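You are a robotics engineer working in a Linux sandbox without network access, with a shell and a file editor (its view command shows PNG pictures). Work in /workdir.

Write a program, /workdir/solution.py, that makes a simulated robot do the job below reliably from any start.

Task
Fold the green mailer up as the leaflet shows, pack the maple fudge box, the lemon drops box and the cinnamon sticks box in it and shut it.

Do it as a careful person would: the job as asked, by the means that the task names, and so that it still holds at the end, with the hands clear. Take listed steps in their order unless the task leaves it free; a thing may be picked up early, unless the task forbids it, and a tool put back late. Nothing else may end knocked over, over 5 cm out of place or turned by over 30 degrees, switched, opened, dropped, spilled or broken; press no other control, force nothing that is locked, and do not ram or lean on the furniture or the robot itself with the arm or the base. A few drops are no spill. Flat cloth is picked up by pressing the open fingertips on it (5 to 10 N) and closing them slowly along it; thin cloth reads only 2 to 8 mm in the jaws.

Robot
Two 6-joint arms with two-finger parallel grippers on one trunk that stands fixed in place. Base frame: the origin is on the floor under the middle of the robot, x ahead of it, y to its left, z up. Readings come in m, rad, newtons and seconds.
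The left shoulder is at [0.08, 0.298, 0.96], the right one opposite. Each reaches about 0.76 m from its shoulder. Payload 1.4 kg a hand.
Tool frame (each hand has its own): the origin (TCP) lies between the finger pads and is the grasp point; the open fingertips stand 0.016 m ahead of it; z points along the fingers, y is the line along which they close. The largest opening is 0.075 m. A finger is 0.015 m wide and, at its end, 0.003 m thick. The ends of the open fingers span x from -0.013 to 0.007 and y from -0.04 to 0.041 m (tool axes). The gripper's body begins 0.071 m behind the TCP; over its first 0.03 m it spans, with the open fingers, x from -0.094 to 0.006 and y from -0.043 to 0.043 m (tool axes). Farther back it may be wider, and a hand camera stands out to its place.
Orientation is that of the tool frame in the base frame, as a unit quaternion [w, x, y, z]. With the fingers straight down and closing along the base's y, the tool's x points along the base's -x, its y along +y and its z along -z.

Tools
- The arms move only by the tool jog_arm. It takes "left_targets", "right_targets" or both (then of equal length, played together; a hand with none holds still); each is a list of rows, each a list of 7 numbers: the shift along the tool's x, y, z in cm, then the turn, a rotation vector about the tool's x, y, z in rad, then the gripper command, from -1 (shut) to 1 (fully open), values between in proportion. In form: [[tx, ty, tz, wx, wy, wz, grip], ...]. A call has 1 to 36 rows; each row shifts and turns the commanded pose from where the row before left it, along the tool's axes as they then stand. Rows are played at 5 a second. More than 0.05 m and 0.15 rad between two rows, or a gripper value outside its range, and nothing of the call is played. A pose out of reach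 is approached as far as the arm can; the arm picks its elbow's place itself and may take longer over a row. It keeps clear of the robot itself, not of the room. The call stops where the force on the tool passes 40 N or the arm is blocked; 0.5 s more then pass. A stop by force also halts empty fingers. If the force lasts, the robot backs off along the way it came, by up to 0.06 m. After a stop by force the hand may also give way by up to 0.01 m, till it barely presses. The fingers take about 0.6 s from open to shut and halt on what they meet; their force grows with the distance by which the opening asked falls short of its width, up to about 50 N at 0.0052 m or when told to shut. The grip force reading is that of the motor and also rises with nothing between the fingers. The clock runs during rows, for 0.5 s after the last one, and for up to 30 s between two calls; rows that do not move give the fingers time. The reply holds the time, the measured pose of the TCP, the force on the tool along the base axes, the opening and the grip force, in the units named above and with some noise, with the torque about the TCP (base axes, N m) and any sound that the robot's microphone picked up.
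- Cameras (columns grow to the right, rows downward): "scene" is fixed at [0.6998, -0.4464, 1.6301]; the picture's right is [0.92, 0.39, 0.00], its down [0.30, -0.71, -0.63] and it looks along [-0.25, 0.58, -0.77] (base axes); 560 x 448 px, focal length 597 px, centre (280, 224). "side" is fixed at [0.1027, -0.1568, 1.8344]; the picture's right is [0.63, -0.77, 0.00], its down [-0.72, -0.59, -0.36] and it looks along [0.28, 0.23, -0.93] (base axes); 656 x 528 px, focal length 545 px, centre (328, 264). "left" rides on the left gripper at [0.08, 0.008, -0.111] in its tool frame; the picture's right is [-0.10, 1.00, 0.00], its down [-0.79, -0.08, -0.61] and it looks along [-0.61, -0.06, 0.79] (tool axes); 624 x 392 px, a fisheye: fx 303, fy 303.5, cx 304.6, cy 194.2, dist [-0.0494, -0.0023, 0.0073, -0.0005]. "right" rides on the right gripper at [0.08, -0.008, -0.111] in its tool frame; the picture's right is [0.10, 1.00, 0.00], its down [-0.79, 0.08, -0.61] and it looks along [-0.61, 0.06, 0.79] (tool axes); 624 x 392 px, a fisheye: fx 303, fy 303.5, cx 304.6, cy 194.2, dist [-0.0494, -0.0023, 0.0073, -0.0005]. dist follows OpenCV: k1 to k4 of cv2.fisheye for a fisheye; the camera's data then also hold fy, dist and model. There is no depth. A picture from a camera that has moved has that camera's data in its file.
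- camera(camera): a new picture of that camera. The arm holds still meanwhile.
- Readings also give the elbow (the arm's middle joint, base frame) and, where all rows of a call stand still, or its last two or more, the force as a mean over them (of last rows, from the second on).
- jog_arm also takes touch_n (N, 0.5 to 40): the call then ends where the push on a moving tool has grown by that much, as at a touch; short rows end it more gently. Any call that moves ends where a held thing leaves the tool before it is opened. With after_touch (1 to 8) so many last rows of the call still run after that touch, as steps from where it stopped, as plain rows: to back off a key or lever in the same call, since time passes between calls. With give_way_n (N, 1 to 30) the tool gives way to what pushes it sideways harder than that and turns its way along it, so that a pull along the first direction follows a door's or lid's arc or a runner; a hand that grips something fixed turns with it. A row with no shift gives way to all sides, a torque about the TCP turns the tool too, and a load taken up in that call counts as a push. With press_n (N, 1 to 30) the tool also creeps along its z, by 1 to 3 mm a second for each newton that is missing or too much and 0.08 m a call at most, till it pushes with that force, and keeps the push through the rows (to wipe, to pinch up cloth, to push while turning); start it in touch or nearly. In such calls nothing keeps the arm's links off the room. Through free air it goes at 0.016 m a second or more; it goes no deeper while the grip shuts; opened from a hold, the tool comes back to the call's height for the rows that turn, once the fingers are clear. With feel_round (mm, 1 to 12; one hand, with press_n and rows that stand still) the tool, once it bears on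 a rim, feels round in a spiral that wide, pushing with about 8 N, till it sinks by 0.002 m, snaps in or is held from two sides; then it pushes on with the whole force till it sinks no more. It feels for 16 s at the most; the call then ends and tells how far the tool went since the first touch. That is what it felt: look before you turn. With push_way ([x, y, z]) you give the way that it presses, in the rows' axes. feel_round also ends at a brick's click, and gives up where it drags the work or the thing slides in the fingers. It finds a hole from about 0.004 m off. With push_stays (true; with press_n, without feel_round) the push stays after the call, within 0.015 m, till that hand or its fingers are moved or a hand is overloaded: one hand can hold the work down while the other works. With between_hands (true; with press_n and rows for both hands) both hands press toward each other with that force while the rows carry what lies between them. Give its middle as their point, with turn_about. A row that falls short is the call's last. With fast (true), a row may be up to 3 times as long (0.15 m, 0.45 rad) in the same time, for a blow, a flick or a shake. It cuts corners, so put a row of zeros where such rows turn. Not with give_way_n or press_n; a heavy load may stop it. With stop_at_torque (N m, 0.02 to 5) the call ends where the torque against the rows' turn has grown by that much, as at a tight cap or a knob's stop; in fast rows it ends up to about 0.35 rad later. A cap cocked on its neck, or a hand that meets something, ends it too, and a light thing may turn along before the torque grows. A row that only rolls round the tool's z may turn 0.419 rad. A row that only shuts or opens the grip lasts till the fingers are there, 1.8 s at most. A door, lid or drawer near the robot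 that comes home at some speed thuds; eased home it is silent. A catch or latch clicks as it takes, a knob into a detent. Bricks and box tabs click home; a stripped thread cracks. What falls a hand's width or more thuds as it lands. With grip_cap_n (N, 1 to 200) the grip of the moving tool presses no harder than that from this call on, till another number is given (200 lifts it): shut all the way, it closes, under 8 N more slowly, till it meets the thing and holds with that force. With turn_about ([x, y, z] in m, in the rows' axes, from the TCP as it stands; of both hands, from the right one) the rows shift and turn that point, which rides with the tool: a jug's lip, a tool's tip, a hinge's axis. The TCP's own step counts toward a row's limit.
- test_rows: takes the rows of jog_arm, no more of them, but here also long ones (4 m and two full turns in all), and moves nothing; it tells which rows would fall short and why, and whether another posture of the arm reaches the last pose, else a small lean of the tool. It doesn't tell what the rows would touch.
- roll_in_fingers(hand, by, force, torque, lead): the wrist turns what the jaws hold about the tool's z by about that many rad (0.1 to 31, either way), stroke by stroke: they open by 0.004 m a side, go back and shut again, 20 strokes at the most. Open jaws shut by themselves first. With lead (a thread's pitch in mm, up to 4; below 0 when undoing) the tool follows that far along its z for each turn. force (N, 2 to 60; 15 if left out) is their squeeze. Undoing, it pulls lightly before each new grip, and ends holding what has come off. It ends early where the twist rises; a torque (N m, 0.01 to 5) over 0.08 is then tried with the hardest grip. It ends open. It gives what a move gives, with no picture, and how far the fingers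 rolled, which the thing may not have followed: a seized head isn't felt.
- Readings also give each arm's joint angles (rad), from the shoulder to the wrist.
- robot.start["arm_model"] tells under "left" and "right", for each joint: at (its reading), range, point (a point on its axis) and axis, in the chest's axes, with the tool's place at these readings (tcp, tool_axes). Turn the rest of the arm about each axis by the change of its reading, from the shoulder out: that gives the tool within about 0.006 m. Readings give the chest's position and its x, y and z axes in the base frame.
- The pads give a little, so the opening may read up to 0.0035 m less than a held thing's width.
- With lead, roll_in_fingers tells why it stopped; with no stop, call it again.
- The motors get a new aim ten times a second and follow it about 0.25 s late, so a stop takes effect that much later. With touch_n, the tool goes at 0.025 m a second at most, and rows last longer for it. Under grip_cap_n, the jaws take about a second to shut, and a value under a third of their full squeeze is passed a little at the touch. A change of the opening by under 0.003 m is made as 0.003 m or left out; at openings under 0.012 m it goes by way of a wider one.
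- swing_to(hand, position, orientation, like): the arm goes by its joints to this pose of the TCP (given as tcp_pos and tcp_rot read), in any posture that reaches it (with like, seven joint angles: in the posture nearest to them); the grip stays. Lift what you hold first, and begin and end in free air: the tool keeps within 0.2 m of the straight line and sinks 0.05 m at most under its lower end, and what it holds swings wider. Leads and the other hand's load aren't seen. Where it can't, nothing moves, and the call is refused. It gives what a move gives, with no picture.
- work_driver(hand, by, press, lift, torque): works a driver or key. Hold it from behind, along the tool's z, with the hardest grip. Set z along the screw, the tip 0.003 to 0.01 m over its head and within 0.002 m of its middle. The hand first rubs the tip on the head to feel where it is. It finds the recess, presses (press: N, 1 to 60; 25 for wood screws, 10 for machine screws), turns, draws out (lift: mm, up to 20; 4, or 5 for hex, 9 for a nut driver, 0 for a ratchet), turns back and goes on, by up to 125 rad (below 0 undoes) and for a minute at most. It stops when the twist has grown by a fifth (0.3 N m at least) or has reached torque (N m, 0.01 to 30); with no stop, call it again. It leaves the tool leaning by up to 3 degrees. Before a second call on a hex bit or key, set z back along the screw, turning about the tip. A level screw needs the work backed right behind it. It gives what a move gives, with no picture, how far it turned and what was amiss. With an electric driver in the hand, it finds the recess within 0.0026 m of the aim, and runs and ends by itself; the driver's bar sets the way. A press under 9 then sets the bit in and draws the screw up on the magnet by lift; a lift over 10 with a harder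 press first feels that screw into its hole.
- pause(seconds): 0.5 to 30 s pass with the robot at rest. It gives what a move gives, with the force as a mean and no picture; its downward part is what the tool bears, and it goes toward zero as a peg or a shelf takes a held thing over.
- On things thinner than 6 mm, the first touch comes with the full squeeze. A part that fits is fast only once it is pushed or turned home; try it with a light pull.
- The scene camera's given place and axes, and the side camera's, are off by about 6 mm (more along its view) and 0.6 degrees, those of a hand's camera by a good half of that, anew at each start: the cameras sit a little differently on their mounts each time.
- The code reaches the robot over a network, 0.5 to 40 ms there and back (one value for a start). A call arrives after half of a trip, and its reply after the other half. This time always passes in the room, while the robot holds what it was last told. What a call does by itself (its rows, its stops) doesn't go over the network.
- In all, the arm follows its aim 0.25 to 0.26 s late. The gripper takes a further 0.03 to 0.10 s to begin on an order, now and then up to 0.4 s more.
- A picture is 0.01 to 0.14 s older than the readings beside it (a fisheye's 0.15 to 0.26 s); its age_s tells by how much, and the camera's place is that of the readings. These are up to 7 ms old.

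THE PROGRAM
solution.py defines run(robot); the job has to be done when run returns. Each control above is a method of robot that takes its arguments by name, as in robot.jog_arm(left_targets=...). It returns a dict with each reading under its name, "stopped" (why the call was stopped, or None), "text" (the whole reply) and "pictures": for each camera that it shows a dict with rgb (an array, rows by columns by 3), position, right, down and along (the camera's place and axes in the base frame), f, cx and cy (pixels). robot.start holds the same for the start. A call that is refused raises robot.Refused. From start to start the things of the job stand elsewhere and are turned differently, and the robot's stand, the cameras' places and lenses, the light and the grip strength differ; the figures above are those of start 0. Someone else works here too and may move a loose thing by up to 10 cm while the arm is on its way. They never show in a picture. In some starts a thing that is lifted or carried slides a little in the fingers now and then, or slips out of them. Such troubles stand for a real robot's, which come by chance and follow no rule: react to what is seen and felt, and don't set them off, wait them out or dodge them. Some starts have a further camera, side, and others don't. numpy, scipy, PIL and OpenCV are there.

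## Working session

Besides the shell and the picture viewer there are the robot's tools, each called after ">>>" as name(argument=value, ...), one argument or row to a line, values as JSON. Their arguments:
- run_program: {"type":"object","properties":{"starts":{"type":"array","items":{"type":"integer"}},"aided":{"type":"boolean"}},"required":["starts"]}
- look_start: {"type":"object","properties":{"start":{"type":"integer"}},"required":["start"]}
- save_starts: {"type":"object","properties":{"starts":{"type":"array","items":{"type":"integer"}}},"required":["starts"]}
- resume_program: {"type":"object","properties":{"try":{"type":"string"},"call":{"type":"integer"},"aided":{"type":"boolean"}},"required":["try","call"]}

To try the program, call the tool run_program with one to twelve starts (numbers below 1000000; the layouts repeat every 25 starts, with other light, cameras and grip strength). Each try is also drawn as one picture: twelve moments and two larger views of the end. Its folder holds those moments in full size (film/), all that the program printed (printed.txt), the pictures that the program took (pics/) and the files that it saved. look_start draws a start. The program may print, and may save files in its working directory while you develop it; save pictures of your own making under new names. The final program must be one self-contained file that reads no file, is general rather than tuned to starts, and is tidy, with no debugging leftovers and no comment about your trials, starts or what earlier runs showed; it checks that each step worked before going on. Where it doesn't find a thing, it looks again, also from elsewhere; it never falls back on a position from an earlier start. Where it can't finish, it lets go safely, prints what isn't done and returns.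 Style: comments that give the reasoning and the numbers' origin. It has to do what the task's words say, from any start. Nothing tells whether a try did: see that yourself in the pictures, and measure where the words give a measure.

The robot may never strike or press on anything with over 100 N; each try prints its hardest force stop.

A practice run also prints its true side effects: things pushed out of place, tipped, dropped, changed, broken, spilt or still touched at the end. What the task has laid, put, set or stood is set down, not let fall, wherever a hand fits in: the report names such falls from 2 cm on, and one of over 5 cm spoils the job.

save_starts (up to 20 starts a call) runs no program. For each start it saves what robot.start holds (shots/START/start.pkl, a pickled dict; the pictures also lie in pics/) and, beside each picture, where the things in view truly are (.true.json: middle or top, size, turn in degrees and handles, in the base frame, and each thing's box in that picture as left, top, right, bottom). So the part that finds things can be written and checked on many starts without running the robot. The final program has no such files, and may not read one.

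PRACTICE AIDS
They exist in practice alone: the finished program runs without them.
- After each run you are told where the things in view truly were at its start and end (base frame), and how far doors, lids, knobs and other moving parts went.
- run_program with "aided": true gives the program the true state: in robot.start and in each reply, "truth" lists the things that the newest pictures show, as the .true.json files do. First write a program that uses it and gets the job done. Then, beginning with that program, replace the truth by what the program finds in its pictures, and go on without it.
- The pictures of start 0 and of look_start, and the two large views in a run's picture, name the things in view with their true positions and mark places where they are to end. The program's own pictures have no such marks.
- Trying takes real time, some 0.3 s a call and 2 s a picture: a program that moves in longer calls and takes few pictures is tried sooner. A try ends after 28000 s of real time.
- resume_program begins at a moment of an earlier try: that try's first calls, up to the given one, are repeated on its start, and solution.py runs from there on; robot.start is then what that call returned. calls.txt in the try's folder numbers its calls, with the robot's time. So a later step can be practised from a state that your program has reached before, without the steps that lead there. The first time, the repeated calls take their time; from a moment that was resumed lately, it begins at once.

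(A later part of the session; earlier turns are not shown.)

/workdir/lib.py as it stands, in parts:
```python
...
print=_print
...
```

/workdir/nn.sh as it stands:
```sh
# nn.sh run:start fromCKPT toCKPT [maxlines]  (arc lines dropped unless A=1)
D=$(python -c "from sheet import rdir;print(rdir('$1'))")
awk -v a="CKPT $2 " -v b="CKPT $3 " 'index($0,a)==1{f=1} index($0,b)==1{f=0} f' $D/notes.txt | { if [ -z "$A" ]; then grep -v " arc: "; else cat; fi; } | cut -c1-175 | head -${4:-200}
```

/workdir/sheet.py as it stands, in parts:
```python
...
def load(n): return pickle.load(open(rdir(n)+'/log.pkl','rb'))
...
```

```bash
cd /workdir; cat src/m_hands.py
```

```text
# --------------------------------------------------------------- handiwork
TABS = 2    # on each inner wall


class Hands(Watcher):
    """How each kind of stroke is played."""

    def grab(self, stroke, force=None):
        """Takes hold of the mailer: by a wall, or by pressing flat card on the table."""
        *before, down = stroke.steps
        self.take(stroke)
        if down.shut:
            self.settle(stroke, before[0].but(point=0.75 * before[0].point + 0.25 * down.point), 0.003)
            self.follow(stroke, before[1:], 0.015)
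            self.settle(stroke, before[1])
            self.follow(stroke, [down.but(force=0 * Z)], least=6, grip_cap_n=30)
            most = min(6, most_press(stroke.hand, stroke.joints(down)))
        else:
            self.follow(stroke, [down.but(force=0 * Z, point=down.point + 0.012 * Z)])
            self.settle(stroke, down.but(force=0 * Z, point=down.point + 0.012 * Z), 0.003)
            self.follow(stroke, [down.but(force=0 * Z, point=down.point - 0.002 * Z)])
            q = stroke.joints(down)
            most = min(24, 1.4 * most_press(stroke.hand, q), 2.6 / wrist_lever(stroke.hand, q))    # over 2.6 N m, the wrist counts as blocked
            self.eyes.flatten(down.point)
        self.holder = stroke
        for share in (1, 0.7):
            stroke.shift = -self.miss(stroke, down)
            if self.follow(stroke, [down.but(force=-share * (most if force is None else force) * Z)], least=4):
                break
        self.note('hold', stroke, down)
        if self.arms[stroke.hand].width > WALL + 0.004 if down.shut else abs(self.miss(stroke, down)[2]) > 0.01:
            self.release()
            raise Failed('the hand has not got hold of the mailer')

    def release(self):
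        if self.holder:
            stroke, self.holder = self.holder, None
            *before, down = stroke.steps
            if down.shut:
                self.leave_wall(stroke, down)
            else:
                self.follow(stroke, [down.but(force=0 * Z), *before], least=2)
                self.eyes.unflatten()

    def leave_wall(self, stroke, at):
        arm = self.arms[stroke.hand]
        arm.trim, stroke.shift = np.zeros(6), -self.miss(stroke, at)
        self.follow(stroke, [at.but(force=0 * Z, against=None)], least=2)
        p, R = arm.wanted
        self.move(stroke.hand, p, R, 0.032, least=4)
        self.move(stroke.hand, p + (TABLE + 0.125 - p[2]) * Z, step=0.02)

    def drag(self, grips, places):
        """Takes hands that hold something, each by a step of its stroke, along the places that it is to pass."""
        def go(places):
            paths = {stroke.hand: [] for stroke in grips}
            for stroke, step in grips.items():
                at, heading = to_room(stroke.place, step.point) - self.miss(stroke, step), 0 * Z
                for stroke.place in places:
                    ahead = (to_room(stroke.place, step.point) - at) * [1, 1, 0]
                    at, heading = at + ahead, ahead / max(np.linalg.norm(ahead), 0.004) if ahead.any() else heading
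                    # unless the table's friction is made up for, it tips the soft wrist, and the fingers dig in
                    friction = -TABLE_FRICTION * step.force[2] * heading @ axes_of(stroke.place)
                    paths[stroke.hand] += self.path(stroke, [step.but(force=step.force + friction)], 1)[-1:]
            return self.play(paths)
        went = go([*places, places[-1]])
        for _ in range(5):    # the joints' friction holds the arms back, too
            misses = {stroke: self.miss(stroke, step) * [1, 1, 0] for stroke, step in grips.items()}
            for stroke, step in grips.items():    #D
                self.note('slid', stroke, step)    #D
            if not went or max(map(np.linalg.norm, misses.values())) < 0.004:
                break
            for stroke, miss in misses.items():
                stroke.shift = np.clip(stroke.shift + 0.6 * miss, -0.025, 0.025)
            went = go([places[-1]] * 2)

    def slide(self, strokes, places, tilted):
        """Moves the mailer over the table, by a wall or under the pressing fingertips of one hand or both."""
        grips = {}
        for hand in set(HANDS) - {stroke.hand for stroke in strokes}:
            self.park(hand)
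        try:
            for stroke in strokes:
                down = stroke.steps[-1]
                self.grab(stroke, 0 if down.shut else DRAG_PRESS)
                grips[stroke] = down.but(force=0 * Z, point=down.point + 0.002 * Z) if down.shut else down.but(force=-DRAG_PRESS * Z)
            (self.carry if tilted else self.drag)(grips, places)
            self.eyes.moved_to(places[-1] - np.mean([self.miss(*pair) for pair in grips.items()], 0) * [1, 1, 0])
        finally:
            for stroke in grips:
                self.holder, stroke.shift = stroke, -self.miss(stroke, stroke.steps[-1])
                self.release()

    def carry(self, grips, places):
        """Drags the blank by its front wall with its right side up, and sets it down again."""
        (stroke, low), = grips.items()
        stroke.shift = np.zeros(3)
        high = low.but(point=low.point + TILT * (low.point[0] + 0.27) * Z, swing=turn(-TILT * Y) @ low.swing)
        self.settle(stroke, high, 0.003)
        self.note('lifted', stroke, high)
        self.drag({stroke: high}, places)
        self.track(stroke, [low, low], 0.008)
        self.note('lowered', stroke, low)

    def pinch_edge(self, stroke):
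        """Sets one fingertip on the crease and shuts the other on the panel's edge."""
        wide = self.rolled(stroke, 0, FULL_OPEN, 0)
        hover = wide.but(point=wide.point + 0.008 * Z)
        self.take(stroke)
        self.settle(stroke, hover)
        self.aim(stroke)
        self.settle(stroke, hover)
        for _ in range(4):    # friction leads the tip astray on its way down, but alike each time
            self.follow(stroke, [hover, wide.but(point=wide.point - 0.003 * Z)], 0.003)
            self.note('touch', stroke, wide)
            astray = self.miss(stroke, wide) * [1, 1, 0]
            if np.linalg.norm(astray) < 0.002:
                break
            stroke.shift = stroke.shift + 0.7 * astray
        stroke.shift = -self.miss(stroke, wide)
        pushes = ((0, PINCH_PRESS, -0.9), (8, PINCH_PRESS, 0.1), (18, 14, 0.1), (28, 10, 0.1), (PINCH_ROLL, 10, 0.1))
        while stroke.press > 10 and not self.allowed(stroke, [self.rolled(stroke, a, 0.07, *push) for a, *push in pushes]):
            stroke.press -= 2
        print('press', stroke.press)    #D
        # a torque sets the outer tip on the table for certain, which tells what level is; a smaller one keeps it there
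        self.follow(stroke, [self.rolled(stroke, 0, FULL_OPEN, PINCH_PRESS, -0.9)] * 2, least=2)
        hinge, axes = unit(turn_of(stroke.steps[2].swing)), axes_of(stroke.place)
        felt = turn_of(axes.T @ self.arms[stroke.hand].pose()[1] @ stroke.R.T) @ hinge
        print('felt', round(felt / DEG, 1))    #D
        stroke.R = turn(np.clip(felt, -0.07, 0.07) * hinge) @ stroke.R
        stroke.shift = -self.miss(stroke, wide)
        pressed = self.rolled(stroke, 0, FULL_OPEN, PINCH_PRESS, -0.3)
        self.follow(stroke, [pressed], least=2)
        self.follow(stroke, [pressed.but(shut=True)], least=7, grip_cap_n=9)

    def rolled(self, stroke, angle, opening, force, torque=0.0, shut=False):
        """The pinch step with the hand rolled about the crease."""
        hinge = unit(turn_of(stroke.steps[2].swing))
        return stroke.steps[1].but(opening=opening, swing=turn(angle * DEG * hinge), force=-min(force, stroke.press) * Z, torque=torque * hinge, shut=shut)

    def roll(self, stroke, press, squeeze, least):
        """Rolls the pinched panel up, slowly at first, and holds it there while its crease sets."""
        arm = self.arms[stroke.hand]
        self.note('shut', stroke, self.rolled(stroke, 0, arm.width, 0))
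        stroke.shift = -self.miss(stroke, self.rolled(stroke, 0, arm.width, 0))
        arc = [self.rolled(stroke, a, arm.width, np.interp(a, [8, 28], [press, 10]), 0.1, True)
               for a in np.arange(2, PINCH_ROLL + 1, 2)]
        for part, cap in ((arc[:4], 9), (arc[4:8], squeeze), (arc[8:16], squeeze), (arc[16:], squeeze), (arc[-1:] * 20, squeeze)):
            self.follow(stroke, part, grip_cap_n=cap)
            self.note('rolled', stroke, part[-1])
            if arm.width < least:
                stroke.shift = -self.miss(stroke, part[-1])
                opened = part[-1].but(force=0 * Z, torque=0 * Z, shut=False, opening=0.04)
                self.follow(stroke, [opened, opened.but(point=opened.point + 0.04 * Z)], 0.015, 3, grip_cap_n=200)
                raise Failed('the edge has slipped out of the pinch')

    def pinch(self, stroke, squeeze=9):
        self.pinch_edge(stroke)
        self.roll(stroke, PINCH_PRESS, squeeze, 0.045)
        self.follow(stroke, [self.rolled(stroke, PINCH_ROLL, FULL_OPEN, 0)], least=3, grip_cap_n=200)
        self.follow(stroke, stroke.steps[-1:])

    def pinch_ear(self, stroke):
        self.pinch(stroke, 18)    # the ear has to lift its wall, and the back one the whole lid

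    def raise_front(self, stroke):
        """Pinches and rolls until the wall stands so steep that the shutting jaws slide it up and take it by its faces; then folds it over."""
        arm, (*_, over, away) = self.arms[stroke.hand], stroke.steps
        self.pinch_edge(stroke)
        for _ in range(4):
            self.roll(stroke, 14, 9, CARD / 2)
            width = arm.width
            slope = np.arccos(min(1, width / 0.069)) / DEG    # of the panel in the jaws
            back, wide = kept(slope + PINCH_ROLL) - slope, min(FULL_OPEN, width + 0.008)
            self.follow(stroke, [self.rolled(stroke, a, width, 10, shut=True) for a in np.linspace(PINCH_ROLL, back, 6)])
            self.follow(stroke, [self.rolled(stroke, back, wide, 10), self.rolled(stroke, 0, wide, 10, 0.1)], least=3)
            goal = arm.width
            while 0 < goal and arm.width < goal + 0.004:
                goal = max(0.0, arm.width - 0.012)
                self.follow(stroke, [self.rolled(stroke, 0, o, 12, 0.1) for o in (arm.width / 2 + goal / 2, goal, goal)])
            if arm.width < CARD / 2:
                break
            if arm.width < 0.008:
                upright, *arc = (self.rolled(stroke, a, CARD, 8, shut=True).but(point=over.point) for a in np.linspace(0, OVER_ROLL, 5))
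                self.note('faces', stroke, upright)
                stroke.shift = -self.miss(stroke, upright)
                self.follow(stroke, arc, least=2)
                self.wait(4)
                self.note('over', stroke, over)
                self.follow(stroke, [*arc[-2::-1], upright])
                break
        self.follow(stroke, [away.but(back=0, opening=max(away.opening, min(FULL_OPEN, arm.width + 0.01)))], least=4, grip_cap_n=200)
        self.follow(stroke, [away.but(opening=arm.opening)], 0.02)

    def bear(self, stroke, arc, most):
        """Follows an arc under load and holds its end for as long as a crease takes to set."""
        arm = self.arms[stroke.hand]
        free = arm.trim
        self.advance(stroke, arc, most)
        for k in range(8):
            self.track(stroke, arc[-1:], most=most)
            self.wait(0.5)
            if k >= 3 and np.linalg.norm(self.miss(stroke, arc[-1])) < 0.004:
                break
        self.note(f'peak{k}', stroke, arc[-1])
        self.wait(2)
        arm.trim = free

    def push(self, stroke, most=1.5):
        _, start, *arc, ease, rest, end, away = stroke.steps
        self.take(stroke)
        self.settle(stroke, start, 0.003)
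        self.bear(stroke, arc, most)
        self.follow(stroke, [ease, rest, end])
        self.follow(stroke, [away], 0.02)

    def swing(self, stroke, most=1.0):
        _, start, grip, *arc, ease, rest, opened, away = stroke.steps
        self.take(stroke)
        self.settle(stroke, start, 0.003)
        self.follow(stroke, [grip], least=5, grip_cap_n=200)
        self.note('grip', stroke, grip)
        self.bear(stroke, arc, most)
        self.follow(stroke, [ease, rest])
        self.follow(stroke, [opened, away], least=4)

    def push_over(self, stroke):
        self.push(stroke, 2.5)    # near flat, a wall takes about 0.9 N m

    def swing_over(self, stroke):
        self.swing(stroke, 2.5)

    def nudge(self, stroke):
        _, start, *arc, end, away = stroke.steps
        self.take(stroke)
        self.settle(stroke, start, 0.003)
        self.advance(stroke, arc + arc[-1:] * 2)    # each repeat makes up for more of the joints' friction
        self.note('nudged', stroke, arc[-1])
        self.follow(stroke, [end, away], 0.012)

    def roll_strip(self, stroke):
        """Rolls a side strip up over the ears and presses it home."""
        _, down, start, *arc, _ = stroke.steps
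        arm = self.arms[stroke.hand]
        self.take(stroke)
        self.follow(stroke, [start])
        if down.force.any():    # the gap under the strip is narrow, so the height is taken from the table itself
            self.follow(stroke, [down], least=4)
            stroke.shift = (finger_points(*arm.pose(), arm.width)[:, 2].min() - TABLE) * Z
            print('table', stroke.shift[2].round(4))    #D
        self.settle(stroke, start)
        held = self.arms[self.holder.hand].pose()[0]
        for part, seconds in ((arc[:3], 0.5), (arc[3:7], 3), (arc[7:10], 0.5), (arc[10:], 0.5)):
            stroke.shift[:2] = (self.arms[self.holder.hand].pose()[0] - held)[:2]    # the holding arm gives way, and the mailer with it
            self.advance(stroke, part, grip_cap_n=40)
            self.wait(seconds)
        shut, latched = arc[-1].but(shut=True), 0
        for k in range(7):
            self.follow(stroke, [shut], least=6, grip_cap_n=40)
            self.note('shut', stroke, shut)
            if arm.width < WALL - 0.002:    # no ear is between the two walls
                break
            if arm.width < WALL + 0.002:
                self.latch(stroke, shut)
                latched += 1
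            if self.clicks >= TABS or latched == 4:
                break
            self.squeeze_anew(stroke, shut, min(0.006 + 0.003 * k, 0.015))
        self.leave_wall(stroke, shut)
        if self.clicks < TABS:
            raise Failed('the inner wall has not gone home')

    def squeeze_anew(self, stroke, shut, deeper):
        """The inner wall's edge has caught on the floor. A hand that leans inward pushes it with the fingertip, low down, and lifts it as it comes upright."""
        arm, side = self.arms[stroke.hand], np.sign(shut.point[0])
        arm.trim, width = np.zeros(6), arm.width

        def at(lean, play):
            return shut.but(point=shut.point + [side * (WALL - width - play), 0, -deeper], opening=width + 2 * play, against=None,
                            shut=not play, swing=turn(side * lean * DEG * Y) @ shut.swing)
        self.follow(stroke, [at(0, 0.005), at(-7, 0.005)], least=3)
        self.follow(stroke, [at(-7, 0)], least=5, grip_cap_n=40)
        self.note('rock', stroke, at(-7, 0))

    def latch(self, stroke, shut):
        """Sliding down the wall in a light grip, the inner finger drags the two tabs into their slots; each clicks."""
        self.follow(stroke, [shut.but(shut=False, opening=WALL + 0.006)], least=3)
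        self.follow(stroke, [shut], least=7, grip_cap_n=14)
        for depth in np.arange(0.006, 0.028, 0.003):
            if self.clicks >= TABS or not self.track(stroke, [shut.but(point=shut.point - depth * Z, force=-4 * Z)], most=2):
                break
        self.note(f'down{depth*1000:.0f} clicks {self.clicks} g {self.reply[stroke.hand+"_grip_force"]}', stroke, shut)

    def shut(self, stroke):
        _, start, *arc, away = stroke.steps
        arm = self.arms[stroke.hand]
        self.take(stroke)
        self.settle(stroke, start, 0.003)
        free = arm.trim
        self.advance(stroke, arc[:-12], lag=0.02)
        for step in [*arc[-12:], arc[-1], arc[-1]]:    # once the tuck is folded, backing out would pull the lid open
            went = self.track(stroke, [step], 0.008)
            self.note('arc', stroke, step)
            if not went:
                break
        self.wait(4)
        self.note('pressed', stroke, arc[-1])
        arm.trim = free
        self.follow(stroke, [away])

    def draw_box(self, stroke, shifts, box):
        above, down = stroke.steps
        light = down.but(force=0 * Z)
        self.begin(stroke)
        self.aim_at(box, stroke)
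        self.settle(stroke, light.but(point=down.point + 0.012 * Z), 0.003)
        self.follow(stroke, [light.but(point=down.point - 0.002 * Z), down], least=3)
        self.drag({stroke: down}, stroke.place + shifts)
        stroke.shift = -self.miss(stroke, down)
        self.follow(stroke, [light, above], least=2)
        self.put(box, stroke.place)

    def lift_box(self, stroke, box):
        above, low = stroke.steps
        arm = self.arms[stroke.hand]
        self.begin(stroke)
        self.aim_at(box, stroke)
        self.settle(stroke, low.but(point=low.point + 0.02 * Z))
        touching, trim = low.but(point=low.point - (GRIP_HEIGHT + 0.003) * Z, force=-2 * Z), arm.trim
        self.follow(stroke, [touching], 0.004)
        self.note('touch', stroke, low)
        stroke.shift = (finger_points(*arm.pose(), arm.width)[:, 2].min() - box.bottom) * Z
        print('    height', round(stroke.shift[2] * 1000))    #D
        if stroke.shift[2] > 0.7 * BOX_HEIGHT:
            self.follow(stroke, [above], 0.012)
            raise Failed('a finger has come down on it')
        if not self.settle(stroke, low, 0.003):    # far out, the shoulder's friction leaves the height open by 0.01 m; the board does not
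            arm.trim, stroke.shift, low = trim, np.zeros(3), touching
            self.follow(stroke, [low], 0.004, 2)
        self.follow(stroke, [low.but(shut=True)], least=6, grip_cap_n=20)
        self.note('shut', stroke, low)
        held = abs(arm.width - box.width) < 0.006
        self.follow(stroke, [low.but(shut=held)] * (1 if held else 3) + [above.but(shut=held)], 0.012)
        self.holds(arm, box)
        arm.carried = box.points @ stroke.R + stroke.tip
        del self.room.blocks[box.name]

    def holds(self, arm, box):
        if abs(arm.width - box.width) > 0.006:
            raise Failed('it is not in the jaws')

    def unload(self, stroke, box):
        """After trouble, a box that is still in the jaws goes back to where this stroke took it."""
        arm = self.arms[stroke.hand]
        if arm.carried is None:
            return
        try:
            self.holds(arm, box)
            stroke.shift = np.zeros(3)
            self.set_box(stroke, box)
        except Failed as trouble:
            print(f'While putting the {box.name} box back: {trouble}.')
            box.place = np.r_[arm.pose()[0][:2], box.place[2]]
            if abs(arm.width - box.width) < 0.006:
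                self.lower_load(stroke.hand)
            arm.carried = None

    def set_box(self, stroke, box):
        arm, free = self.arms[stroke.hand], stroke.steps
        *above, low = stroke.steps = [step.but(shut=True) for step in free]
        self.begin(stroke)
        if low.mailer:
            self.aim(stroke)
        self.settle(stroke, above[0])
        self.holds(arm, box)
        self.track(stroke, [*above[1:], low.but(point=low.point + 0.006 * Z)], 0.01, 3)
        self.follow(stroke, [low.but(point=low.point - 0.004 * Z, force=-2 * Z)], 0.004, 3)
        self.note('down', stroke, low)
        stroke.shift, arm.trim, arm.carried = -self.miss(stroke, low), np.zeros(6), None
        self.follow(stroke, [low], least=2)
        self.follow(stroke, [free[-1]], least=4)
        self.follow(stroke, free[-2::-1], 0.012)
        self.put(box, np.r_[to_room(stroke.place, low.point)[:2], stroke.place[2]])

    def lower_load(self, hand):
        """Sets a box that is still in the jaws down on whatever lies under it."""
        arm = self.arms[hand]
        if arm.carried is not None:
            p, R = arm.pose()
            self.move(hand, p + (TABLE - (p + arm.carried @ R.T)[:, 2].min()) * Z, R, step=0.005, touch_n=6)
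            self.move(hand, opening=FULL_OPEN, least=4)
            self.move(hand, p + 0.02 * Z, R, step=0.01)
            arm.carried = None
```

```bash
cd /workdir; sh nn.sh 76:97 Ar zz 125 | cut -c1-150 | grep -v "^   look\|^    height\|   locate"; sh nn.sh 76:97 A7 A9 | cut -c1-150
```

```text
CKPT Ar call 644 clock 905.5 wall 1412
CKPT B call 645 clock 909.0 wall 1416
relocate []
CKPT B0 call 645 clock 909.0 wall 1421
  657 hold: off [-1 3 1] w 8.8 F [1 3 8] Ft [-2 -7 4] topL=78 innerL=102 topR~-2 innerR~11 moved [7 6 0]
--- back ear R push right 5
  687 peak3: off [-1 0 0] w 25.8 F [-1 0 -2] Ft [-3 3 1] beR=147 moved [8 5 -1]
   694 see0 294/325 ['back ear R 91'] [-6 10 1]  | beR=90
CKPT B1 call 694 clock 975.0 wall 1539
--- front ear R push right 4
  722 peak3: off [1 -1 -1] F [-3 3 -2] Ft [3 -4 2]  moved [9 5 -1]
   729 see0 462/518 ['front ear R 91'] [-5 10 1]  | feR=90
CKPT B2 call 729 clock 1018.5 wall 1624
--- outer R roll_strip right 7
table -0.001
  785 shut: off [1 2 1] w 9.2 F [2 -2 3] Ft [8 -7 -2] topR=68 innerR=112 moved [12 4 -2]
  795 down27 clicks 0 g 25.1: off [3 -1 -10] w 9.4 F [5 0 29] Ft [2 -1 -17] topR=70 innerR=110 moved [12 4 -2]
  lag right 18 [0.04 0.19 -0.42 0.37 -0.11 -0.04]
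Stopped: stopped in row 2 (right hand): the force on the tool passed its limit 
  798 rock: off [-2 5 -4] w 9.4 F [14 -9 0] back~86 outerR=90 topR=69 innerR=111 TILT6 moved [11 5 -1]
  799 shut: off [1 1 -17] w 8.6 F [-7 6 -4] topR=66 innerR=114 TILT4 moved [11 3 -2]
  809 down27 clicks 0 g 22.9: off [0 -2 -19] w 9.6 F [4 1 12] Ft [17 -19 -5] topL=76 innerL=105 topR=73 innerR=107 moved [11 2 -2]
  811 rock: off [1 1 7] w 13.4 F [2 1 5] topR=70 innerR=110 TILT2 moved [11 2 -2]
  812 shut: off [0 1 -4] w 8.6 F [-6 7 0] topR=60 innerR=119 moved [11 2 -2]
  KEY 820 heard click, click
  820 down24 clicks 2 g 15.9: off [1 -1 -9] w 10.0 F [0 2 21] Ft [-10 9 -8] topL=73 innerL=107 topR=80 innerR=101 moved [10 1 -2]
   827 see0 359/411 ['outer R 90'] [-5 10 2] innerL:107>101 innerR:101>110 | back~88
CKPT Br call 827 clock 1122.6 wall 1846
CKPT C call 830 clock 1126.8 wall 1852
     835 maple fudge False true [314.4 159 16] 40 tilt 0 err [2 10]
     840 lemon drops False true [257.9 226 16] 40 tilt 0 err [0 12]
     845 cinnamon sticks False true [201.4 293.1 16] 40 tilt 0 err [-4 14]
relocate [(['left'], 0.321, 0.127, -45, False)]
  858 hold: off [-1 3 1] w 2.4 F [1 -1 0] lid~-38 moved [10 9 -2]
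  859 slid: off [1 2 1] w 2.4 F [-4 0 0]  moved [45 -37 39]
   866 see0 462/503 [] [-4 9 1] innerL:107>101 | 
CKPT C0 call 866 clock 1189.0 wall 1966
--- maple fudge right 4 True
     aim 1.01 [1.9 11.1] 0.4
  877 touch: off [-2 3 -7] w 74.4 F [-1 -5 7] Ft [-5 -8 3]  moved [9 -3 -1]
  881 shut: off [-2 -1 0] w 51.6 F [1 3 1] Ft [1 3 1]  moved [9 -3 -1]
  898 down: off [1 1 0] w 51.6 F [-1 5 7] Ft [2 -13 1]  moved [9 -3 -1]
   905 see0 338/390 [] [-4 9 1] innerL:107>101 | 
     910 maple fudge True true [13.3 -6.3 3] 178 tilt 0 err [-8 10]
CKPT C1 call 910 clock 1244.6 wall 2045
--- lemon drops left 4 False
left hand   row 8 (row 8: joint 4 at its end (1 is at the shoulder); short by 0.028 m and 0.14 rad)
     aim 0.3 [8.9 13.1] 5.9
  924 touch: off [3 1 -3] w 75.0 F [11 1 6]  moved [9 -3 -1]
  928 shut: off [1 -1 -2] w 53.6 F [6 1 3] Ft [61 7 -3]  moved [9 -3 -1]
  937 down: off [1 0 -4] w 53.6 F [2 1 5] Ft [-6 20 1]  moved [9 -3 -1]
   944 see0 627/750 [] [-4 9 1] innerL:107>101 | 
     949 lemon drops False true [80.2 244.9 0] -50 tilt 0 err [-9 15]
--- lemon drops left 8 True
     aim 1.0 [-7.3 14.6] 1.6
  956 touch: off [1 3 -5] w 74.8 F [1 0 7]  moved [9 -3 -1]
  958 shut: off [0 -1 2] w 52.8 F [1 2 -1]  moved [9 -3 -1]
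  970 down: off [1 2 -1] w 52.8 F [1 1 8] Ft [-3 -1 -1]  moved [9 -3 -1]
   977 see0 342/407 [] [-4 8 1] innerL:107>101 | 
     982 lemon drops True true [14.4 -1.5 19] 178 tilt 0 err [-6 12]
CKPT C2 call 982 clock 1340.2 wall 2168
--- cinnamon sticks left 3 True
     aim 0.22 [9.4 14.1] 1.3
  lag left 90 [-0.02 0.11 -0.05 0.18 0.02 0.02]
Stopped: stopped in row 8 (left hand): the arm was blocked (hand on something o
  993 touch: off [-15 -5 -38] rot [-2 3 1] w 74.8 F [-2 -1 -2]  moved [9 -3 -1]
  lag left 124 [0 0.11 0.03 0.17 0.07 -0.05]
Stopped: stopped in row 2 (left hand): the arm was blocked (hand on something o
  1000 shut: off [-12 -5 7] rot [-1 3 1] w 44.0 F [2 2 6] Ft [502 188 17]  moved [9 -3 -1]
  1011 down: off [1 2 -6] w 44.0 F [-1 0 7] Ft [1 3 22]  moved [9 -3 -1]
   1018 see0 432/548 [] [-4 9 1] innerL:107>101 | 
     1023 cinnamon sticks True true [31.3 -2.3 35] -2 tilt 0 err [-5 10]
CKPT D call 1023 clock 1396.1 wall 2263
relocate [(['left'], 0.305, 0.167, -93, False)]
  1037 hold: off [0 0 -1] w 2.2 F [1 0 3] Ft [10 1 3]  moved [9 -5 -1]
  1038 slid: off [-1 -4 -3] w 2.2 F [3 2 0] Ft [3 8 4]  moved [-36 10 -48]
  1039 slid: off [-1 -3 -3] w 2.2 F [-1 -6 1] Ft [3 8 4]  moved [-35 11 -49]
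   1046 see0 490/575 [] [-4 8 1] innerL:107>101 | 
CKPT D0 call 1046 clock 1448.5 wall 2336
  1057 hold: off [0 2 0] w 2.4 F [1 -1 10] Ft [3 10 8]  moved [8 7 -1]
--- tuck swing right 11
  1062 grip: off [-1 -2 0] w 2.0 F [5 -7 1] tuck=11 moved [8 7 -1]
  1091 peak7: off [1 4 2] w 2.0 F [2 -1 3] lid=-59 moved [7 7 -1]
   1098 see0 452/522 ['tuck 70'] [-4 8 1] innerL:107>102 | lid=-31 tuck=69
CKPT D1 call 1098 clock 1507.1 wall 2449
  1112 hold: off [-5 0 2] w 2.8 F [3 1 8] Ft [4 -3 1]  moved [8 5 -2]
--- wing L push left 11
  1151 peak6: off [1 1 2] F [0 0 2] Ft [-1 -4 26]  moved [8 5 -2]
   1158 see0 591/681 ['wing L 95'] [-5 9 1] innerL:108>102 | lid~-38 wingL=94
CKPT D2 call 1158 clock 1581.9 wall 2575
  1174 hold: off [-1 1 -1] w 2.6 F [0 -1 10] Ft [-5 3 11] lid~-36 moved [8 6 -2]
--- wing R push right 11
  1213 peak7: off [3 2 -1] F [4 -1 0] lid=-47 wingR=163 moved [8 6 -2]
   1220 see0 551/654 ['wing R 98'] [-5 9 1] innerL:108>102 | lid~-38 wingR=98
CKPT D3 call 1220 clock 1661.3 wall 2701
--- lid shut left 10
CKPT A7 call 467 clock 712.6 wall 1077
--- back nudge left 12
   look 471 left 1  [0 0 -1] [-5 11 1] innerR:6>-1
  483 nudged: off [0 1 0] F [-1 6 3] Ft [0 -5 -3]  moved [11 5 -1]
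   488 see0 356/423 ['back 91'] [-6 11 1] innerR:6>-1 | lid=-30 wingL=1
CKPT A8 call 488 clock 739.6 wall 1121
```

```bash
cd /workdir; A=1 sh nn.sh 76:97 D3 zz 42 | cut -c1-150; sed -n 1,130p src/g_act.py
```

```text
CKPT D3 call 1220 clock 1661.3 wall 2701
--- lid shut left 10
   look 1227 left 1  [-1 -11 -4] [-18 9 1] innerL:108>102
  1230 arc: off [2 0 3] w 75.0 F [0 7 3] Ft [3 32 13] lid=-36 topL=72 moved [8 18 -1]
  1234 arc: off [0 -1 -1] w 75.0 F [-1 6 2] Ft [4 28 12] lid=-18 tuck=80 moved [8 18 -1]
  1238 arc: off [0 2 0] w 75.0 F [0 4 3] Ft [5 24 11] lid=1 tuck=87 moved [8 18 -1]
  1241 arc: off [-1 -1 -1] w 59.2 F [-2 3 4] Ft [5 21 9] lid=16 tuck=96 moved [8 18 -1]
  1244 arc: off [-1 3 0] w 44.4 F [-1 2 4] Ft [5 20 7] lid=29 tuck=109 moved [8 18 -1]
  1246 arc: off [1 0 -2] w 46.8 F [-2 3 3] Ft [5 18 6] lid=42 tuck=115 moved [9 18 -1]
  1247 arc: off [0 -4 -3] w 46.2 F [-3 1 5] Ft [4 13 6] lid=54 tuck=112 moved [9 18 -1]
  1248 arc: off [1 0 -2] w 43.6 F [-2 1 5] Ft [4 12 7] lid=63 wingR=89 moved [9 19 -1]
  1249 arc: off [4 10 2] w 44.2 F [0 -4 1] Ft [2 8 11] lid=58 tuck=119 moved [13 22 0]
  1250 arc: off [4 10 5] w 47.6 F [0 -5 0] Ft [1 7 12] tuck=116 moved [13 24 0]
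  1251 arc: off [5 12 7] rot [3 -2 0] w 47.6 F [1 4 1] Ft [2 6 13] lid=54 tuck=110 moved [12 19 0]
  1252 arc: off [5 12 6] rot [3 -1 0] w 52.0 F [-1 2 6] Ft [1 6 13] tuck=106 moved [12 19 0]
  1253 arc: off [5 11 6] w 56.4 F [-3 0 6] Ft [0 7 13] tuck=102 moved [12 19 0]
  1254 arc: off [2 3 1] w 58.4 F [0 2 5] Ft [-2 6 13] lid=64 tuck=91 moved [10 15 1]
  1255 arc: off [1 4 1] w 63.2 F [1 -1 6] Ft [-2 6 14] tuck=87 moved [10 13 1]
  1256 arc: off [1 4 2] w 71.0 F [0 -3 9] Ft [-3 6 12] tuck=81 moved [10 13 1]
  1257 arc: off [3 8 6] w 75.0 F [-2 -4 11] Ft [-1 6 9] lid=65 moved [10 12 1]
  1258 arc: off [3 9 8] w 75.0 F [-3 -6 12] Ft [2 7 4]  moved [10 12 1]
  1259 arc: off [6 16 9] rot [3 -2 -2] w 75.0 F [-5 -4 21] Ft [6 3 0] tuck=94 moved [11 13 1]
left hand   row 1 (row 1: the arm would meet the robot's body; short by 0.01 m and 0.035 rad)
  1261 arc: off [8 22 13] rot [5 -3 -1] w 75.0 F [-1 -4 6] lid=67 moved [11 13 1]
  1262 pressed: off [8 22 13] rot [5 -3 -1] w 75.0 F [-2 -2 4]  moved [11 13 1]
   1267 see0 340/391 ['lid 47'] [-5 8 1] innerL:108>102 | back~91 lid=48 tuck=70
--- lid shut left 12
left hand   row 24 (row 24: the arm can't take that pose from this posture; short by 0.023 m and 0.105 rad)
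   look 1272 left 1  [-1 -4 -5] [-5 9 2] lid:40>47 innerL:108>102
  1274 arc: off [-2 -2 1] w 75.0 F [1 -2 3] lid=42 tuck=74 moved [8 5 -1]
  1275 arc: off [0 -2 -2] w 75.0 F [-2 -4 -1] lid=40 tuck=78 moved [8 5 -1]
  1276 arc: off [0 -1 1] w 75.0 F [-2 -5 -2] Ft [-3 0 -1] lid=36 tuck=80 moved [8 7 -1]
  1277 arc: off [0 -5 0] w 61.2 F [0 1 2] Ft [-3 -1 -2] lid=40 tuck=82 topL=57 innerL=95 moved [8 12 -2]
  1278 arc: off [1 -4 -1] w 45.2 F [-2 0 3] Ft [-3 0 -1] lid=43 tuck=85 wingL=96 moved [9 20 -1]
  1280 arc: off [0 -2 0] w 48.4 F [2 2 3] Ft [-4 -1 0] lid=54 tuck=90 wingL=103 moved [9 22 -2]
  1281 arc: off [-2 1 3] w 48.4 F [2 2 3] Ft [-3 0 -1] lid=59 wingL=106 moved [9 22 -2]
  1282 arc: off [-1 4 3] w 46.2 F [2 2 5] Ft [0 3 -2] lid=66 wingL=110 moved [9 24 -1]
  1283 arc: off [-1 5 3] w 46.2 F [-2 -5 3] Ft [2 5 -3] tuck=95 moved [9 24 -1]
  1284 arc: off [-1 8 3] w 49.6 F [-2 -5 2] Ft [3 5 -3] tuck=96 moved [9 25 -1]
  1285 arc: off [5 13 4] rot [3 0 0] w 46.2 F [2 5 1] tuck=84 innerL=94 moved [11 27 -2]
  1286 arc: off [6 11 4] w 52.4 F [2 5 2] Ft [-3 -2 -2] tuck=78 moved [11 25 -1]
  1287 arc: off [6 10 4] w 56.8 F [4 5 4] Ft [-5 -4 -3] tuck=74 moved [11 25 -1]


# ------------------------------------------------------------------ acting
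class Worker(Body):
    """Moves the arms through the room and plays planned strokes."""

    def __init__(self, robot):
        super().__init__(robot)
        self.room, self.eyes = Room(self.keep_in_touch), Tracker(self.arms)
        self.cameras = list(robot.start['pictures'])
        self.holder = None    # the stroke by which a hand holds the mailer

    @property
    def mailer(self):
        return self.eyes.mailer

    def bulk(self, hand):
        return arm_bulk(hand, self.arms[hand].joints(), self.arms[hand].width)

    def free_hands(self):
        return [other(self.holder.hand)] if self.holder else HANDS

    def travel(self, hand, q, opening=None):
        arm = self.arms[hand]
        opening = arm.opening if opening is None else opening
        for _ in range(3):    # where a row falls short, the way is planned anew from there
            if arm.lost:
                self.recover(hand)
            way = route(self.room, hand, inverse(hand, *arm.wanted), q, max(opening, arm.width), self.mailer, self.bulk(other(hand)), arm.carried)
            arm.trim = np.zeros(6)
            went = self.play({hand: [(*forward(hand, x)[:2], opening, NO_FORCE) for x in way]})
            if self.stopped:
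                raise Failed(f'the {hand} arm was stopped on its way')
            if np.linalg.norm(arm.pose()[0] - arm.wanted[0]) < 0.04 if went else np.abs(arm.joints() - q).max() < 0.08:
                return
            arm.lost |= went
        raise Failed(f'the {hand} arm has not arrived')

    def park(self, hand):
        if np.abs(self.arms[hand].q_read - PARK[hand]).max() > 0.2:
            self.travel(hand, PARK[hand])

    def begin(self, stroke):
        """Brings the hand to the first step of a stroke; the other arm makes way if it has to."""
        hand, first = stroke.hand, stroke.steps[0]
        if not self.holder and apart(stroke.bulk(), self.bulk(other(hand))) < 0.06:
            self.park(other(hand))
        self.travel(hand, stroke.joints(first), 0.0 if first.shut else first.opening)

    def path(self, stroke, steps, pace, least=1, evenly=False):
        arm, path, axes = self.arms[stroke.hand], [], turn(stroke.place[2] * Z)
        for step in steps:
            p, R = stroke.pose(step)
            force = axes @ step.force
            wrench = np.r_[force, np.cross(to_room(stroke.place, step.point) - p, force) + axes @ step.torque]
            path += arm.line(p + stroke.shift, R, 0.0 if step.shut else step.opening, wrench, pace, least, path[-1] if path else None, evenly)
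        return path

    def follow(self, stroke, steps, pace=0.008, least=1, **options):
        return self.play({stroke.hand: self.path(stroke, steps, pace, least)}, **options)

    def allowed(self, stroke, steps):
        """Whether the robot would play these steps in full. A push is asked for as a pose that may lie too near the trunk."""
        arm = copy.copy(self.arms[stroke.hand])
        rows = [row for waypoint in self.path(stroke, steps, 1) for row in arm.rows(*waypoint)]
        return stroke.hand + ' hand would fall short' not in self.robot.test_rows(**{stroke.hand + '_targets': rows[:36]})

    def miss(self, stroke, step):
        """How far the stroke's tool point is from where a step has it, in the base frame."""
        tip = stroke.tip * [1, step.opening / 2, 1]
        (p0, R0), (p1, R1) = self.arms[stroke.hand].pose(), stroke.pose(step)
        return p1 + R1 @ tip - p0 - R0 @ tip

    def settle(self, stroke, step, within=0.002):
        """Brings the tool point home in free air, against the joints' friction. Tells whether it has got there."""
        for _ in range(5):
            self.follow(stroke, [step, step])    # the wrist takes a moment longer to come to rest
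            if np.linalg.norm(self.miss(stroke, step) + stroke.shift) < within:
                return True
            self.arms[stroke.hand].correct(0.6)
        return False

    def track(self, stroke, steps, pace=0.006, rows=2, most=1.0, **options):
        """Follows steps in short calls, making up after each for what the load held the arm back."""
        path = self.path(stroke, steps, pace, 1, True)
        for k in range(0, len(path), rows):
            # card that gives way between the jaws counts as a lost load, which is no reason to give up
            if not self.play({stroke.hand: path[k:k + rows]}, **options) and 'held thing' not in str(self.stopped):
                return False
            self.arms[stroke.hand].correct(0.6, most)
        return True

    def advance(self, stroke, arc, most=1.0, lag=1.0, **options):
        """Follows a stroke's own steps under load. A hand that is stopped, or held back too far, backs out the way it came."""
        for step in arc:
            went = self.track(stroke, [step], 0.008, most=most, **options)
            self.note('arc', stroke, step)
            if not went or np.linalg.norm(self.miss(stroke, step) + stroke.shift) > lag:
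                passed = stroke.steps[:stroke.steps.index(step)]
                nearest = np.argmin([np.linalg.norm(self.miss(stroke, s)) for s in passed])
                self.arms[stroke.hand].trim = np.zeros(6)
                self.follow(stroke, [s.but(force=0 * Z, torque=0 * Z) for s in passed[max(nearest, 1)::-1]], least=2)
                raise Failed('the hand was held up')

    def views(self, cameras):
        if set(cameras) & set(HANDS):
            self.wait(0.5)    # a hand camera's picture is up to 0.26 s old
        self.eyes.follow_arms()
        return [View(name, self.picture(name), self.arms, self.eyes.state) for name in cameras if name in self.cameras]

    def view_from(self, hands, target, distances, aim=0.3, slant=0.0):
        """Brings a hand's camera to look at a point, so many rad beyond its own fingertips. Gives that hand, if any has room."""
        options = np.tile(spread(-Z, 50, 12, 12), (len(distances), 1, 1))
        sight = turn([0, aim, 0]) @ unit(-LENS * [1, 0, 1])
        tips = LENS * [1, 0, 1] + np.repeat(distances, len(options) // len(distances))[:, None] * sight
        step, strokes = Step(target, FULL_OPEN, self.mailer), []
        for hand in hands:
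            effort = 0.0005 * np.abs(inverse(hand, *step.pose(options, tips)) - self.arms[hand].q_read).sum(1)
            job = Job([step], options, tips, effort + slant * (1 + (options @ sight)[:, 2]))
            strokes += best_strokes(self.room, [job], hand, np.zeros(3), self.bulk(other(hand)) if self.holder else None)
        for stroke in sorted(strokes, key=lambda s: -s.score):
            try:
                self.begin(stroke)
                return stroke.hand
            except Failed as trouble:
                print(f'While taking the camera round: {trouble}.')
        return None

    def note(self, *a):    #D
        pass    #D
```

```bash
cd /workdir; sed -n 1,99p src/b_move.py; sed -n 30,122p src/a_arm.py; python - <<'E'
from lib import *
L=load('76:97')
for l in L:
    if 984<=l['n']<=1002 and l['call']!='camera': r=l['r']; print(l['n'],l['call'],np.array(r['left_tcp_pos']),np.array(r['left_joint angles']),r['left_contact_force'],r['left_grip_width'],(r['stopped'] or '')[:150])
E
```

```text
# ------------------------------------------------------------------ motion
# Each joint stops short of its aim by a dead band (friction over stiffness), so the
# aim is led by that much in the way the joint moves. A wanted push F is asked for as
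# the joint deflection J'F / stiffness, which presses without dragging the tip along.
DEAD_BAND = np.array([7.5, 4, 9.6, 11.5, 12, 11.4]) / 1000    # measured by moving to and fro; it grows
DEAD_BAND_RISE = np.array([0, 53, 20, 66, 200, 0]) / 1000    # by this for each metre of the hand's lever on a joint
PLAY = np.array([2, 0, 0, 6, 6, 9]) / 1000    # a link trails its motor by this much more
SAG = np.array([0, 0.002, 0.005, 0, 0, 0])
STIFFNESS = np.array([80, 80, 80, 10, 10, 10.])
TRIM = np.array([3, 4, 3, 1.8, 1.5, 1.0]) / STIFFNESS    # torques for about 8 N at the fingertips
FULL_OPEN = 0.075
NO_FORCE = np.zeros(6)    # force, and torque about the TCP


def between(a, b, step, angle, least=1):
    """Poses after a, up to b, along the straight line."""
    w = turn_of(a[1].T @ b[1])
    n = int(max(least, np.ceil(np.linalg.norm(b[0] - a[0]) / step), np.ceil(np.linalg.norm(w) / angle)))
    return [(a[0] + (b[0] - a[0]) * k / n, a[1] @ turn(w * k / n)) for k in range(1, n + 1)]


def most_press(hand, q):
    """The hardest downward push at a posture: an arm that is 0.1 m short of its aim counts as blocked."""
    J = jacobian(hand, q)[:3]
    return 0.075 / np.linalg.norm(J @ (J[2] / STIFFNESS))


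def camera_pose(picture):
    axes = np.array([picture[k] for k in ('right', 'down', 'along')]).T
    return np.array(picture['position']), Rotation.from_matrix(axes).as_matrix()


class Arm:
    """What one arm was last told, and what it was meant to do by that."""

    def __init__(self, hand, reading):
        self.hand, self.opening = hand, FULL_OPEN
        self.lost = False    # a row fell short, so the robot's commanded pose may not be the one sent
        self.carried = None    # points of the box in its jaws, in tool axes
        self.error = np.zeros(6)    # true joint angles less those read
        self.read(reading)
        self.restart()
        if hand in reading.get('pictures', ()):
            (p, R), (eye, axes) = self.pose_read, camera_pose(reading['pictures'][hand])
            self.seat = R.T @ (eye - p), R.T @ axes    # of the hand's camera

    def read(self, reading):
        w, x, y, z = reading[self.hand + '_tcp_rot']
        self.pose_read = (np.array(reading[self.hand + '_tcp_pos']), Rotation.from_quat([x, y, z, w]).as_matrix())
        self.q_read = inverse(self.hand, *self.pose_read)
        self.width = reading[self.hand + '_grip_width']
        self.load = np.array(reading[self.hand + '_contact_force'])

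    def restart(self):
        """At the start and after a stop, the robot counts rows from where the tool stands."""
        self.sent, self.aim = self.pose_read, self.q_read
        self.lead, self.trim, self.force = np.zeros(6), np.zeros(6), NO_FORCE
        self.wanted = self.pose()

    def slack(self):
        return PLAY * self.lead

    def joints(self):
        return self.q_read + self.error - self.slack()

    def pose(self):
        return forward(self.hand, self.joints())[:2]

    def correct(self, gain=0.8, most=1.0):
        """Adds what the joints fell short by to their aim: called often, this stiffens the arm up to a limit."""
        miss = inverse(self.hand, *self.wanted) - self.joints()
        miss[np.abs(miss) < [0.001, 0.001, 0.0015, 0.003, 0.003, 0.006]] = 0    # under 0.5 mm at the fingertips
        limit = TRIM * [most, most, most, 1, 1, 1]    # a wrist that is asked for more counts as blocked
        self.trim = np.clip(self.trim + gain * miss, -limit, limit)
        self.lead += 0.5 * np.abs(np.sign(miss)) * (np.sign(miss) - self.lead)    # half the way only, so as not to overshoot

    def rows(self, p, R, opening, force):
        """The jog rows that bring the tool to a true pose, pushing with a force."""
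        q = inverse(self.hand, p, R) - self.error
        aim = q + jacobian(self.hand, q).T @ force / STIFFNESS
        _, axes, at, about = forward(self.hand, q)
        band = DEAD_BAND + DEAD_BAND_RISE * np.abs(np.cross(about, at[4] + 0.04 * axes[:, 2] - at)[:, 2])
        self.lead = np.clip(self.lead + 3 * (aim - self.aim) / band, -1, 1)
        self.aim, self.wanted, self.opening, self.force = aim, (p, R), opening, force
        goal = forward(self.hand, np.clip(aim + self.trim + band * self.lead + self.slack() - SAG, Q_LOW, Q_HIGH))[:2]
        rows = []
        for p1, R1 in between(self.sent, goal, 0.049, 0.149):
            p0, R0 = self.sent
            rows.append([*(100 * R0.T @ (p1 - p0)).tolist(), *turn_of(R0.T @ R1).tolist(),
                         float(np.clip(2 * opening / FULL_OPEN - 1, -1, 1))])
            self.sent = p1, R1
        return rows

    def line(self, p=None, R=None, opening=None, force=NO_FORCE, step=0.03, least=1, start=None, evenly=False):
        """Waypoints along a straight line, with the force changing evenly."""
        p0, R0, open0, f0 = start or (*self.wanted, self.opening, self.force)
        poses = between((p0, R0), (p0 if p is None else p, R0 if R is None else R), step, 0.1, least)


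def turn(v):
    return cv2.Rodrigues(np.asarray(v, float))[0]


def turn_of(R):
    return Rotation.from_matrix(R).as_rotvec()


def unit(v):
    v = np.asarray(v, float)
    return v / np.linalg.norm(v, axis=-1, keepdims=True)


def dot(a, b):
    return (a * b).sum(-1)


def other(hand):
    return 'left' if hand == 'right' else 'right'


# ---------------------------------------------------------------- the arms
# Link lengths (m) and joint ranges (rad) are those of robot.start["arm_model"].
# Joints here: azimuth, shoulder, elbow, wrist pitch, wrist lean, roll.
BASE = {'left': np.array([0.06, 0.3, 0.96]), 'right': np.array([0.06, -0.3, 0.96])}
SHOULDER, UPPER, FORE, BEND, WRIST = 0.02, 0.264, 0.2522, 0.24, 0.074
TCP_OFF = np.array([0.044, 0, 0.1663])
Q_LOW = np.array([-2.58, -1.535, 0.27, -1.535, -1.535, -2.059])
Q_HIGH = np.array([2.58, 2.059, 3.054, 1.535, 1.535, 2.059])


def forward(hand, q):
    """TCP, tool axes, and each joint's place and axis, for any stack of joint vectors."""
    q = np.asarray(q, float)
    az, sh, el, pitch, lean, roll = (q[..., i, None] for i in range(6))
    out = np.cos(az) * X + np.sin(az) * Y
    across = np.cos(az) * Y - np.sin(az) * X

    def link(a):
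        return np.sin(a) * out + np.cos(a) * Z
    p0 = BASE[hand] + 0 * out
    p1 = p0 + SHOULDER * out
    p2 = p1 + UPPER * link(sh)
    p3 = p2 + FORE * link(sh + el - BEND)
    d, hinge = link(sh + el + pitch), link(sh + el + pitch - np.pi / 2)
    p4 = p3 + WRIST * d
    z = np.cos(lean) * d + np.sin(lean) * across
    x = np.sin(roll) * np.cross(z, hinge) - np.cos(roll) * hinge
    R = np.stack([x, np.cross(z, x), z], -1)
    return (p4 + R @ TCP_OFF, R, np.stack([p0, p1, p2, p3, p4, p4], -2),
            np.stack([Z + 0 * out, across, across, across, hinge, -z], -2))


def inverse(hand, p, R):
    """Joint vectors for tool poses; out of reach, the elbow falls below its range."""
    x, z = R[..., 0], R[..., 2]
    w = p - R @ TCP_OFF - BASE[hand]
    az = np.arctan2(w[..., 1], w[..., 0])
    out = np.stack([np.cos(az), np.sin(az), 0 * az], -1)
    lean = np.arcsin(np.clip(dot(z, np.cross(Z, out)), -1, 1))
    total = np.arctan2(dot(z, out), z[..., 2]) % (2 * np.pi)
    hinge = np.sin(total)[..., None] * Z - np.cos(total)[..., None] * out
    roll = np.arctan2(dot(x, np.cross(z, hinge)), -dot(x, hinge))
    r = dot(w, out) - WRIST * np.sin(total) - SHOULDER
    h = w[..., 2] - WRIST * np.cos(total)
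    bend = np.arccos(np.clip((r * r + h * h - UPPER ** 2 - FORE ** 2) / (2 * UPPER * FORE), -1, 1))
    sh = np.arctan2(r, h) - np.arctan2(FORE * np.sin(bend), UPPER + FORE * np.cos(bend))
    return np.stack([az, sh, bend + BEND, total - sh - bend - BEND, lean, roll], -1)


def jacobian(hand, q):
    p, _, at, axes = forward(hand, q)
    return np.swapaxes(np.concatenate([np.cross(axes, p[..., None, :] - at), axes], -1), -1, -2)


def wrist_lever(hand, q):
    """The longest lever that an upright force at the fingertips has on a wrist joint."""
    p, R, at, axes = forward(hand, q)
    return np.abs(np.cross(axes, (p + 0.016 * R[..., 2])[..., None, :] - at)[..., 3:, 2]).max(-1)


def joint_room(q):
    """A nearly straight elbow sags by centimetres or flips over, so it keeps farther off its limit."""
    return np.minimum(q - Q_LOW - [0, 0, 0.25, 0, 0, 0], Q_HIGH - q).min(-1)


def tool_axes(along, close):
    """Tool orientation with the fingers along one direction, closing nearest to another."""
    z = unit(along)
    y = unit(close - dot(z, close)[..., None] * z)
    return np.stack([np.cross(y, z), y, z], -1)
984 pause [0.6647 -0.0084 0.8326] [0.417 1.328 0 0.494 0.466 1.299 -0.169] [-9.6, 3.3, 0.5] 0.0748 
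988 jog_arm [0.6568 -0.002 0.7675] [0.407 1.55 0 0.255 0.576 1.267 -0.213] [-0.2, -0.9, 0.3] 0.0748 
989 jog_arm [0.6709 -0.0099 0.7971] [0.41 1.497 0 0.288 0.506 1.269 -0.218] [1.4, 0.5, -1.4] 0.0748 
990 jog_arm [0.6651 -0.0077 0.7882] [0.414 1.456 0 0.396 0.469 1.276 -0.223] [-0.4, 1.3, 0.3] 0.0748 
991 jog_arm [0.6606 -0.0062 0.7869] [0.414 1.447 0 0.403 0.49 1.278 -0.222] [-5.9, 3.9, 3.1] 0.0748 
992 jog_arm [0.6644 -0.009 0.7852] [0.415 1.461 0 0.398 0.463 1.281 -0.215] [5.3, -2.2, 6.8] 0.0748 
993 jog_arm [0.6609 -0.0071 0.75] [0.415 1.616 0 0.201 0.531 1.286 -0.19] [-1.7, 0.9, -2.1] 0.0748 stopped in row 8 (left hand): the arm was blocked (hand on something outside); the commanded pose is now the measured one
994 jog_arm [0.6863 -0.0232 0.7847] [0.412 1.597 0 0.206 0.377 1.244 -0.195] [-1.0, 0.5, 5.2] 0.0748 
995 jog_arm [0.6955 -0.0302 0.8157] [0.415 1.515 0 0.304 0.29 1.243 -0.197] [-3.0, 2.3, 10.2] 0.0748 
996 jog_arm [0.6723 -0.0179 0.7674] [0.415 1.592 0 0.232 0.442 1.251 -0.197] [-0.4, -0.4, -0.8] 0.0748 stopped in row 2 (left hand): the arm was blocked (hand on something outside); the commanded pose is now the measured one
997 jog_arm [0.6927 -0.0254 0.8031] [0.415 1.534 0 0.288 0.321 1.26 -0.197] [-2.6, 0.8, 7.7] 0.0748 
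998 jog_arm [0.6877 -0.0188 0.7831] [0.41 1.552 0 0.3 0.337 1.264 -0.199] [-2.6, 0.3, 8.4] 0.0748 
999 jog_arm [0.6707 -0.0128 0.7933] [0.419 1.511 0 0.276 0.504 1.29 -0.204] [2.4, -0.5, 5.4] 0.0748 
1000 jog_arm [0.6621 -0.0079 0.7857] [0.421 1.491 0 0.321 0.529 1.3 -0.206] [2.3, 0.1, 6.3] 0.044 
1001 jog_arm [0.6377 0.0022 0.7956] [0.419 1.386 0 0.438 0.628 1.295 -0.208] [8.8, -3.3, -1.4] 0.044 
1002 jog_arm [0.3228 0.1112 0.8699] [0.527 -0.171 0 2.723 -0.319 1.342 -0.162] [4.3, -1.2, 0.1] 0.044 
```

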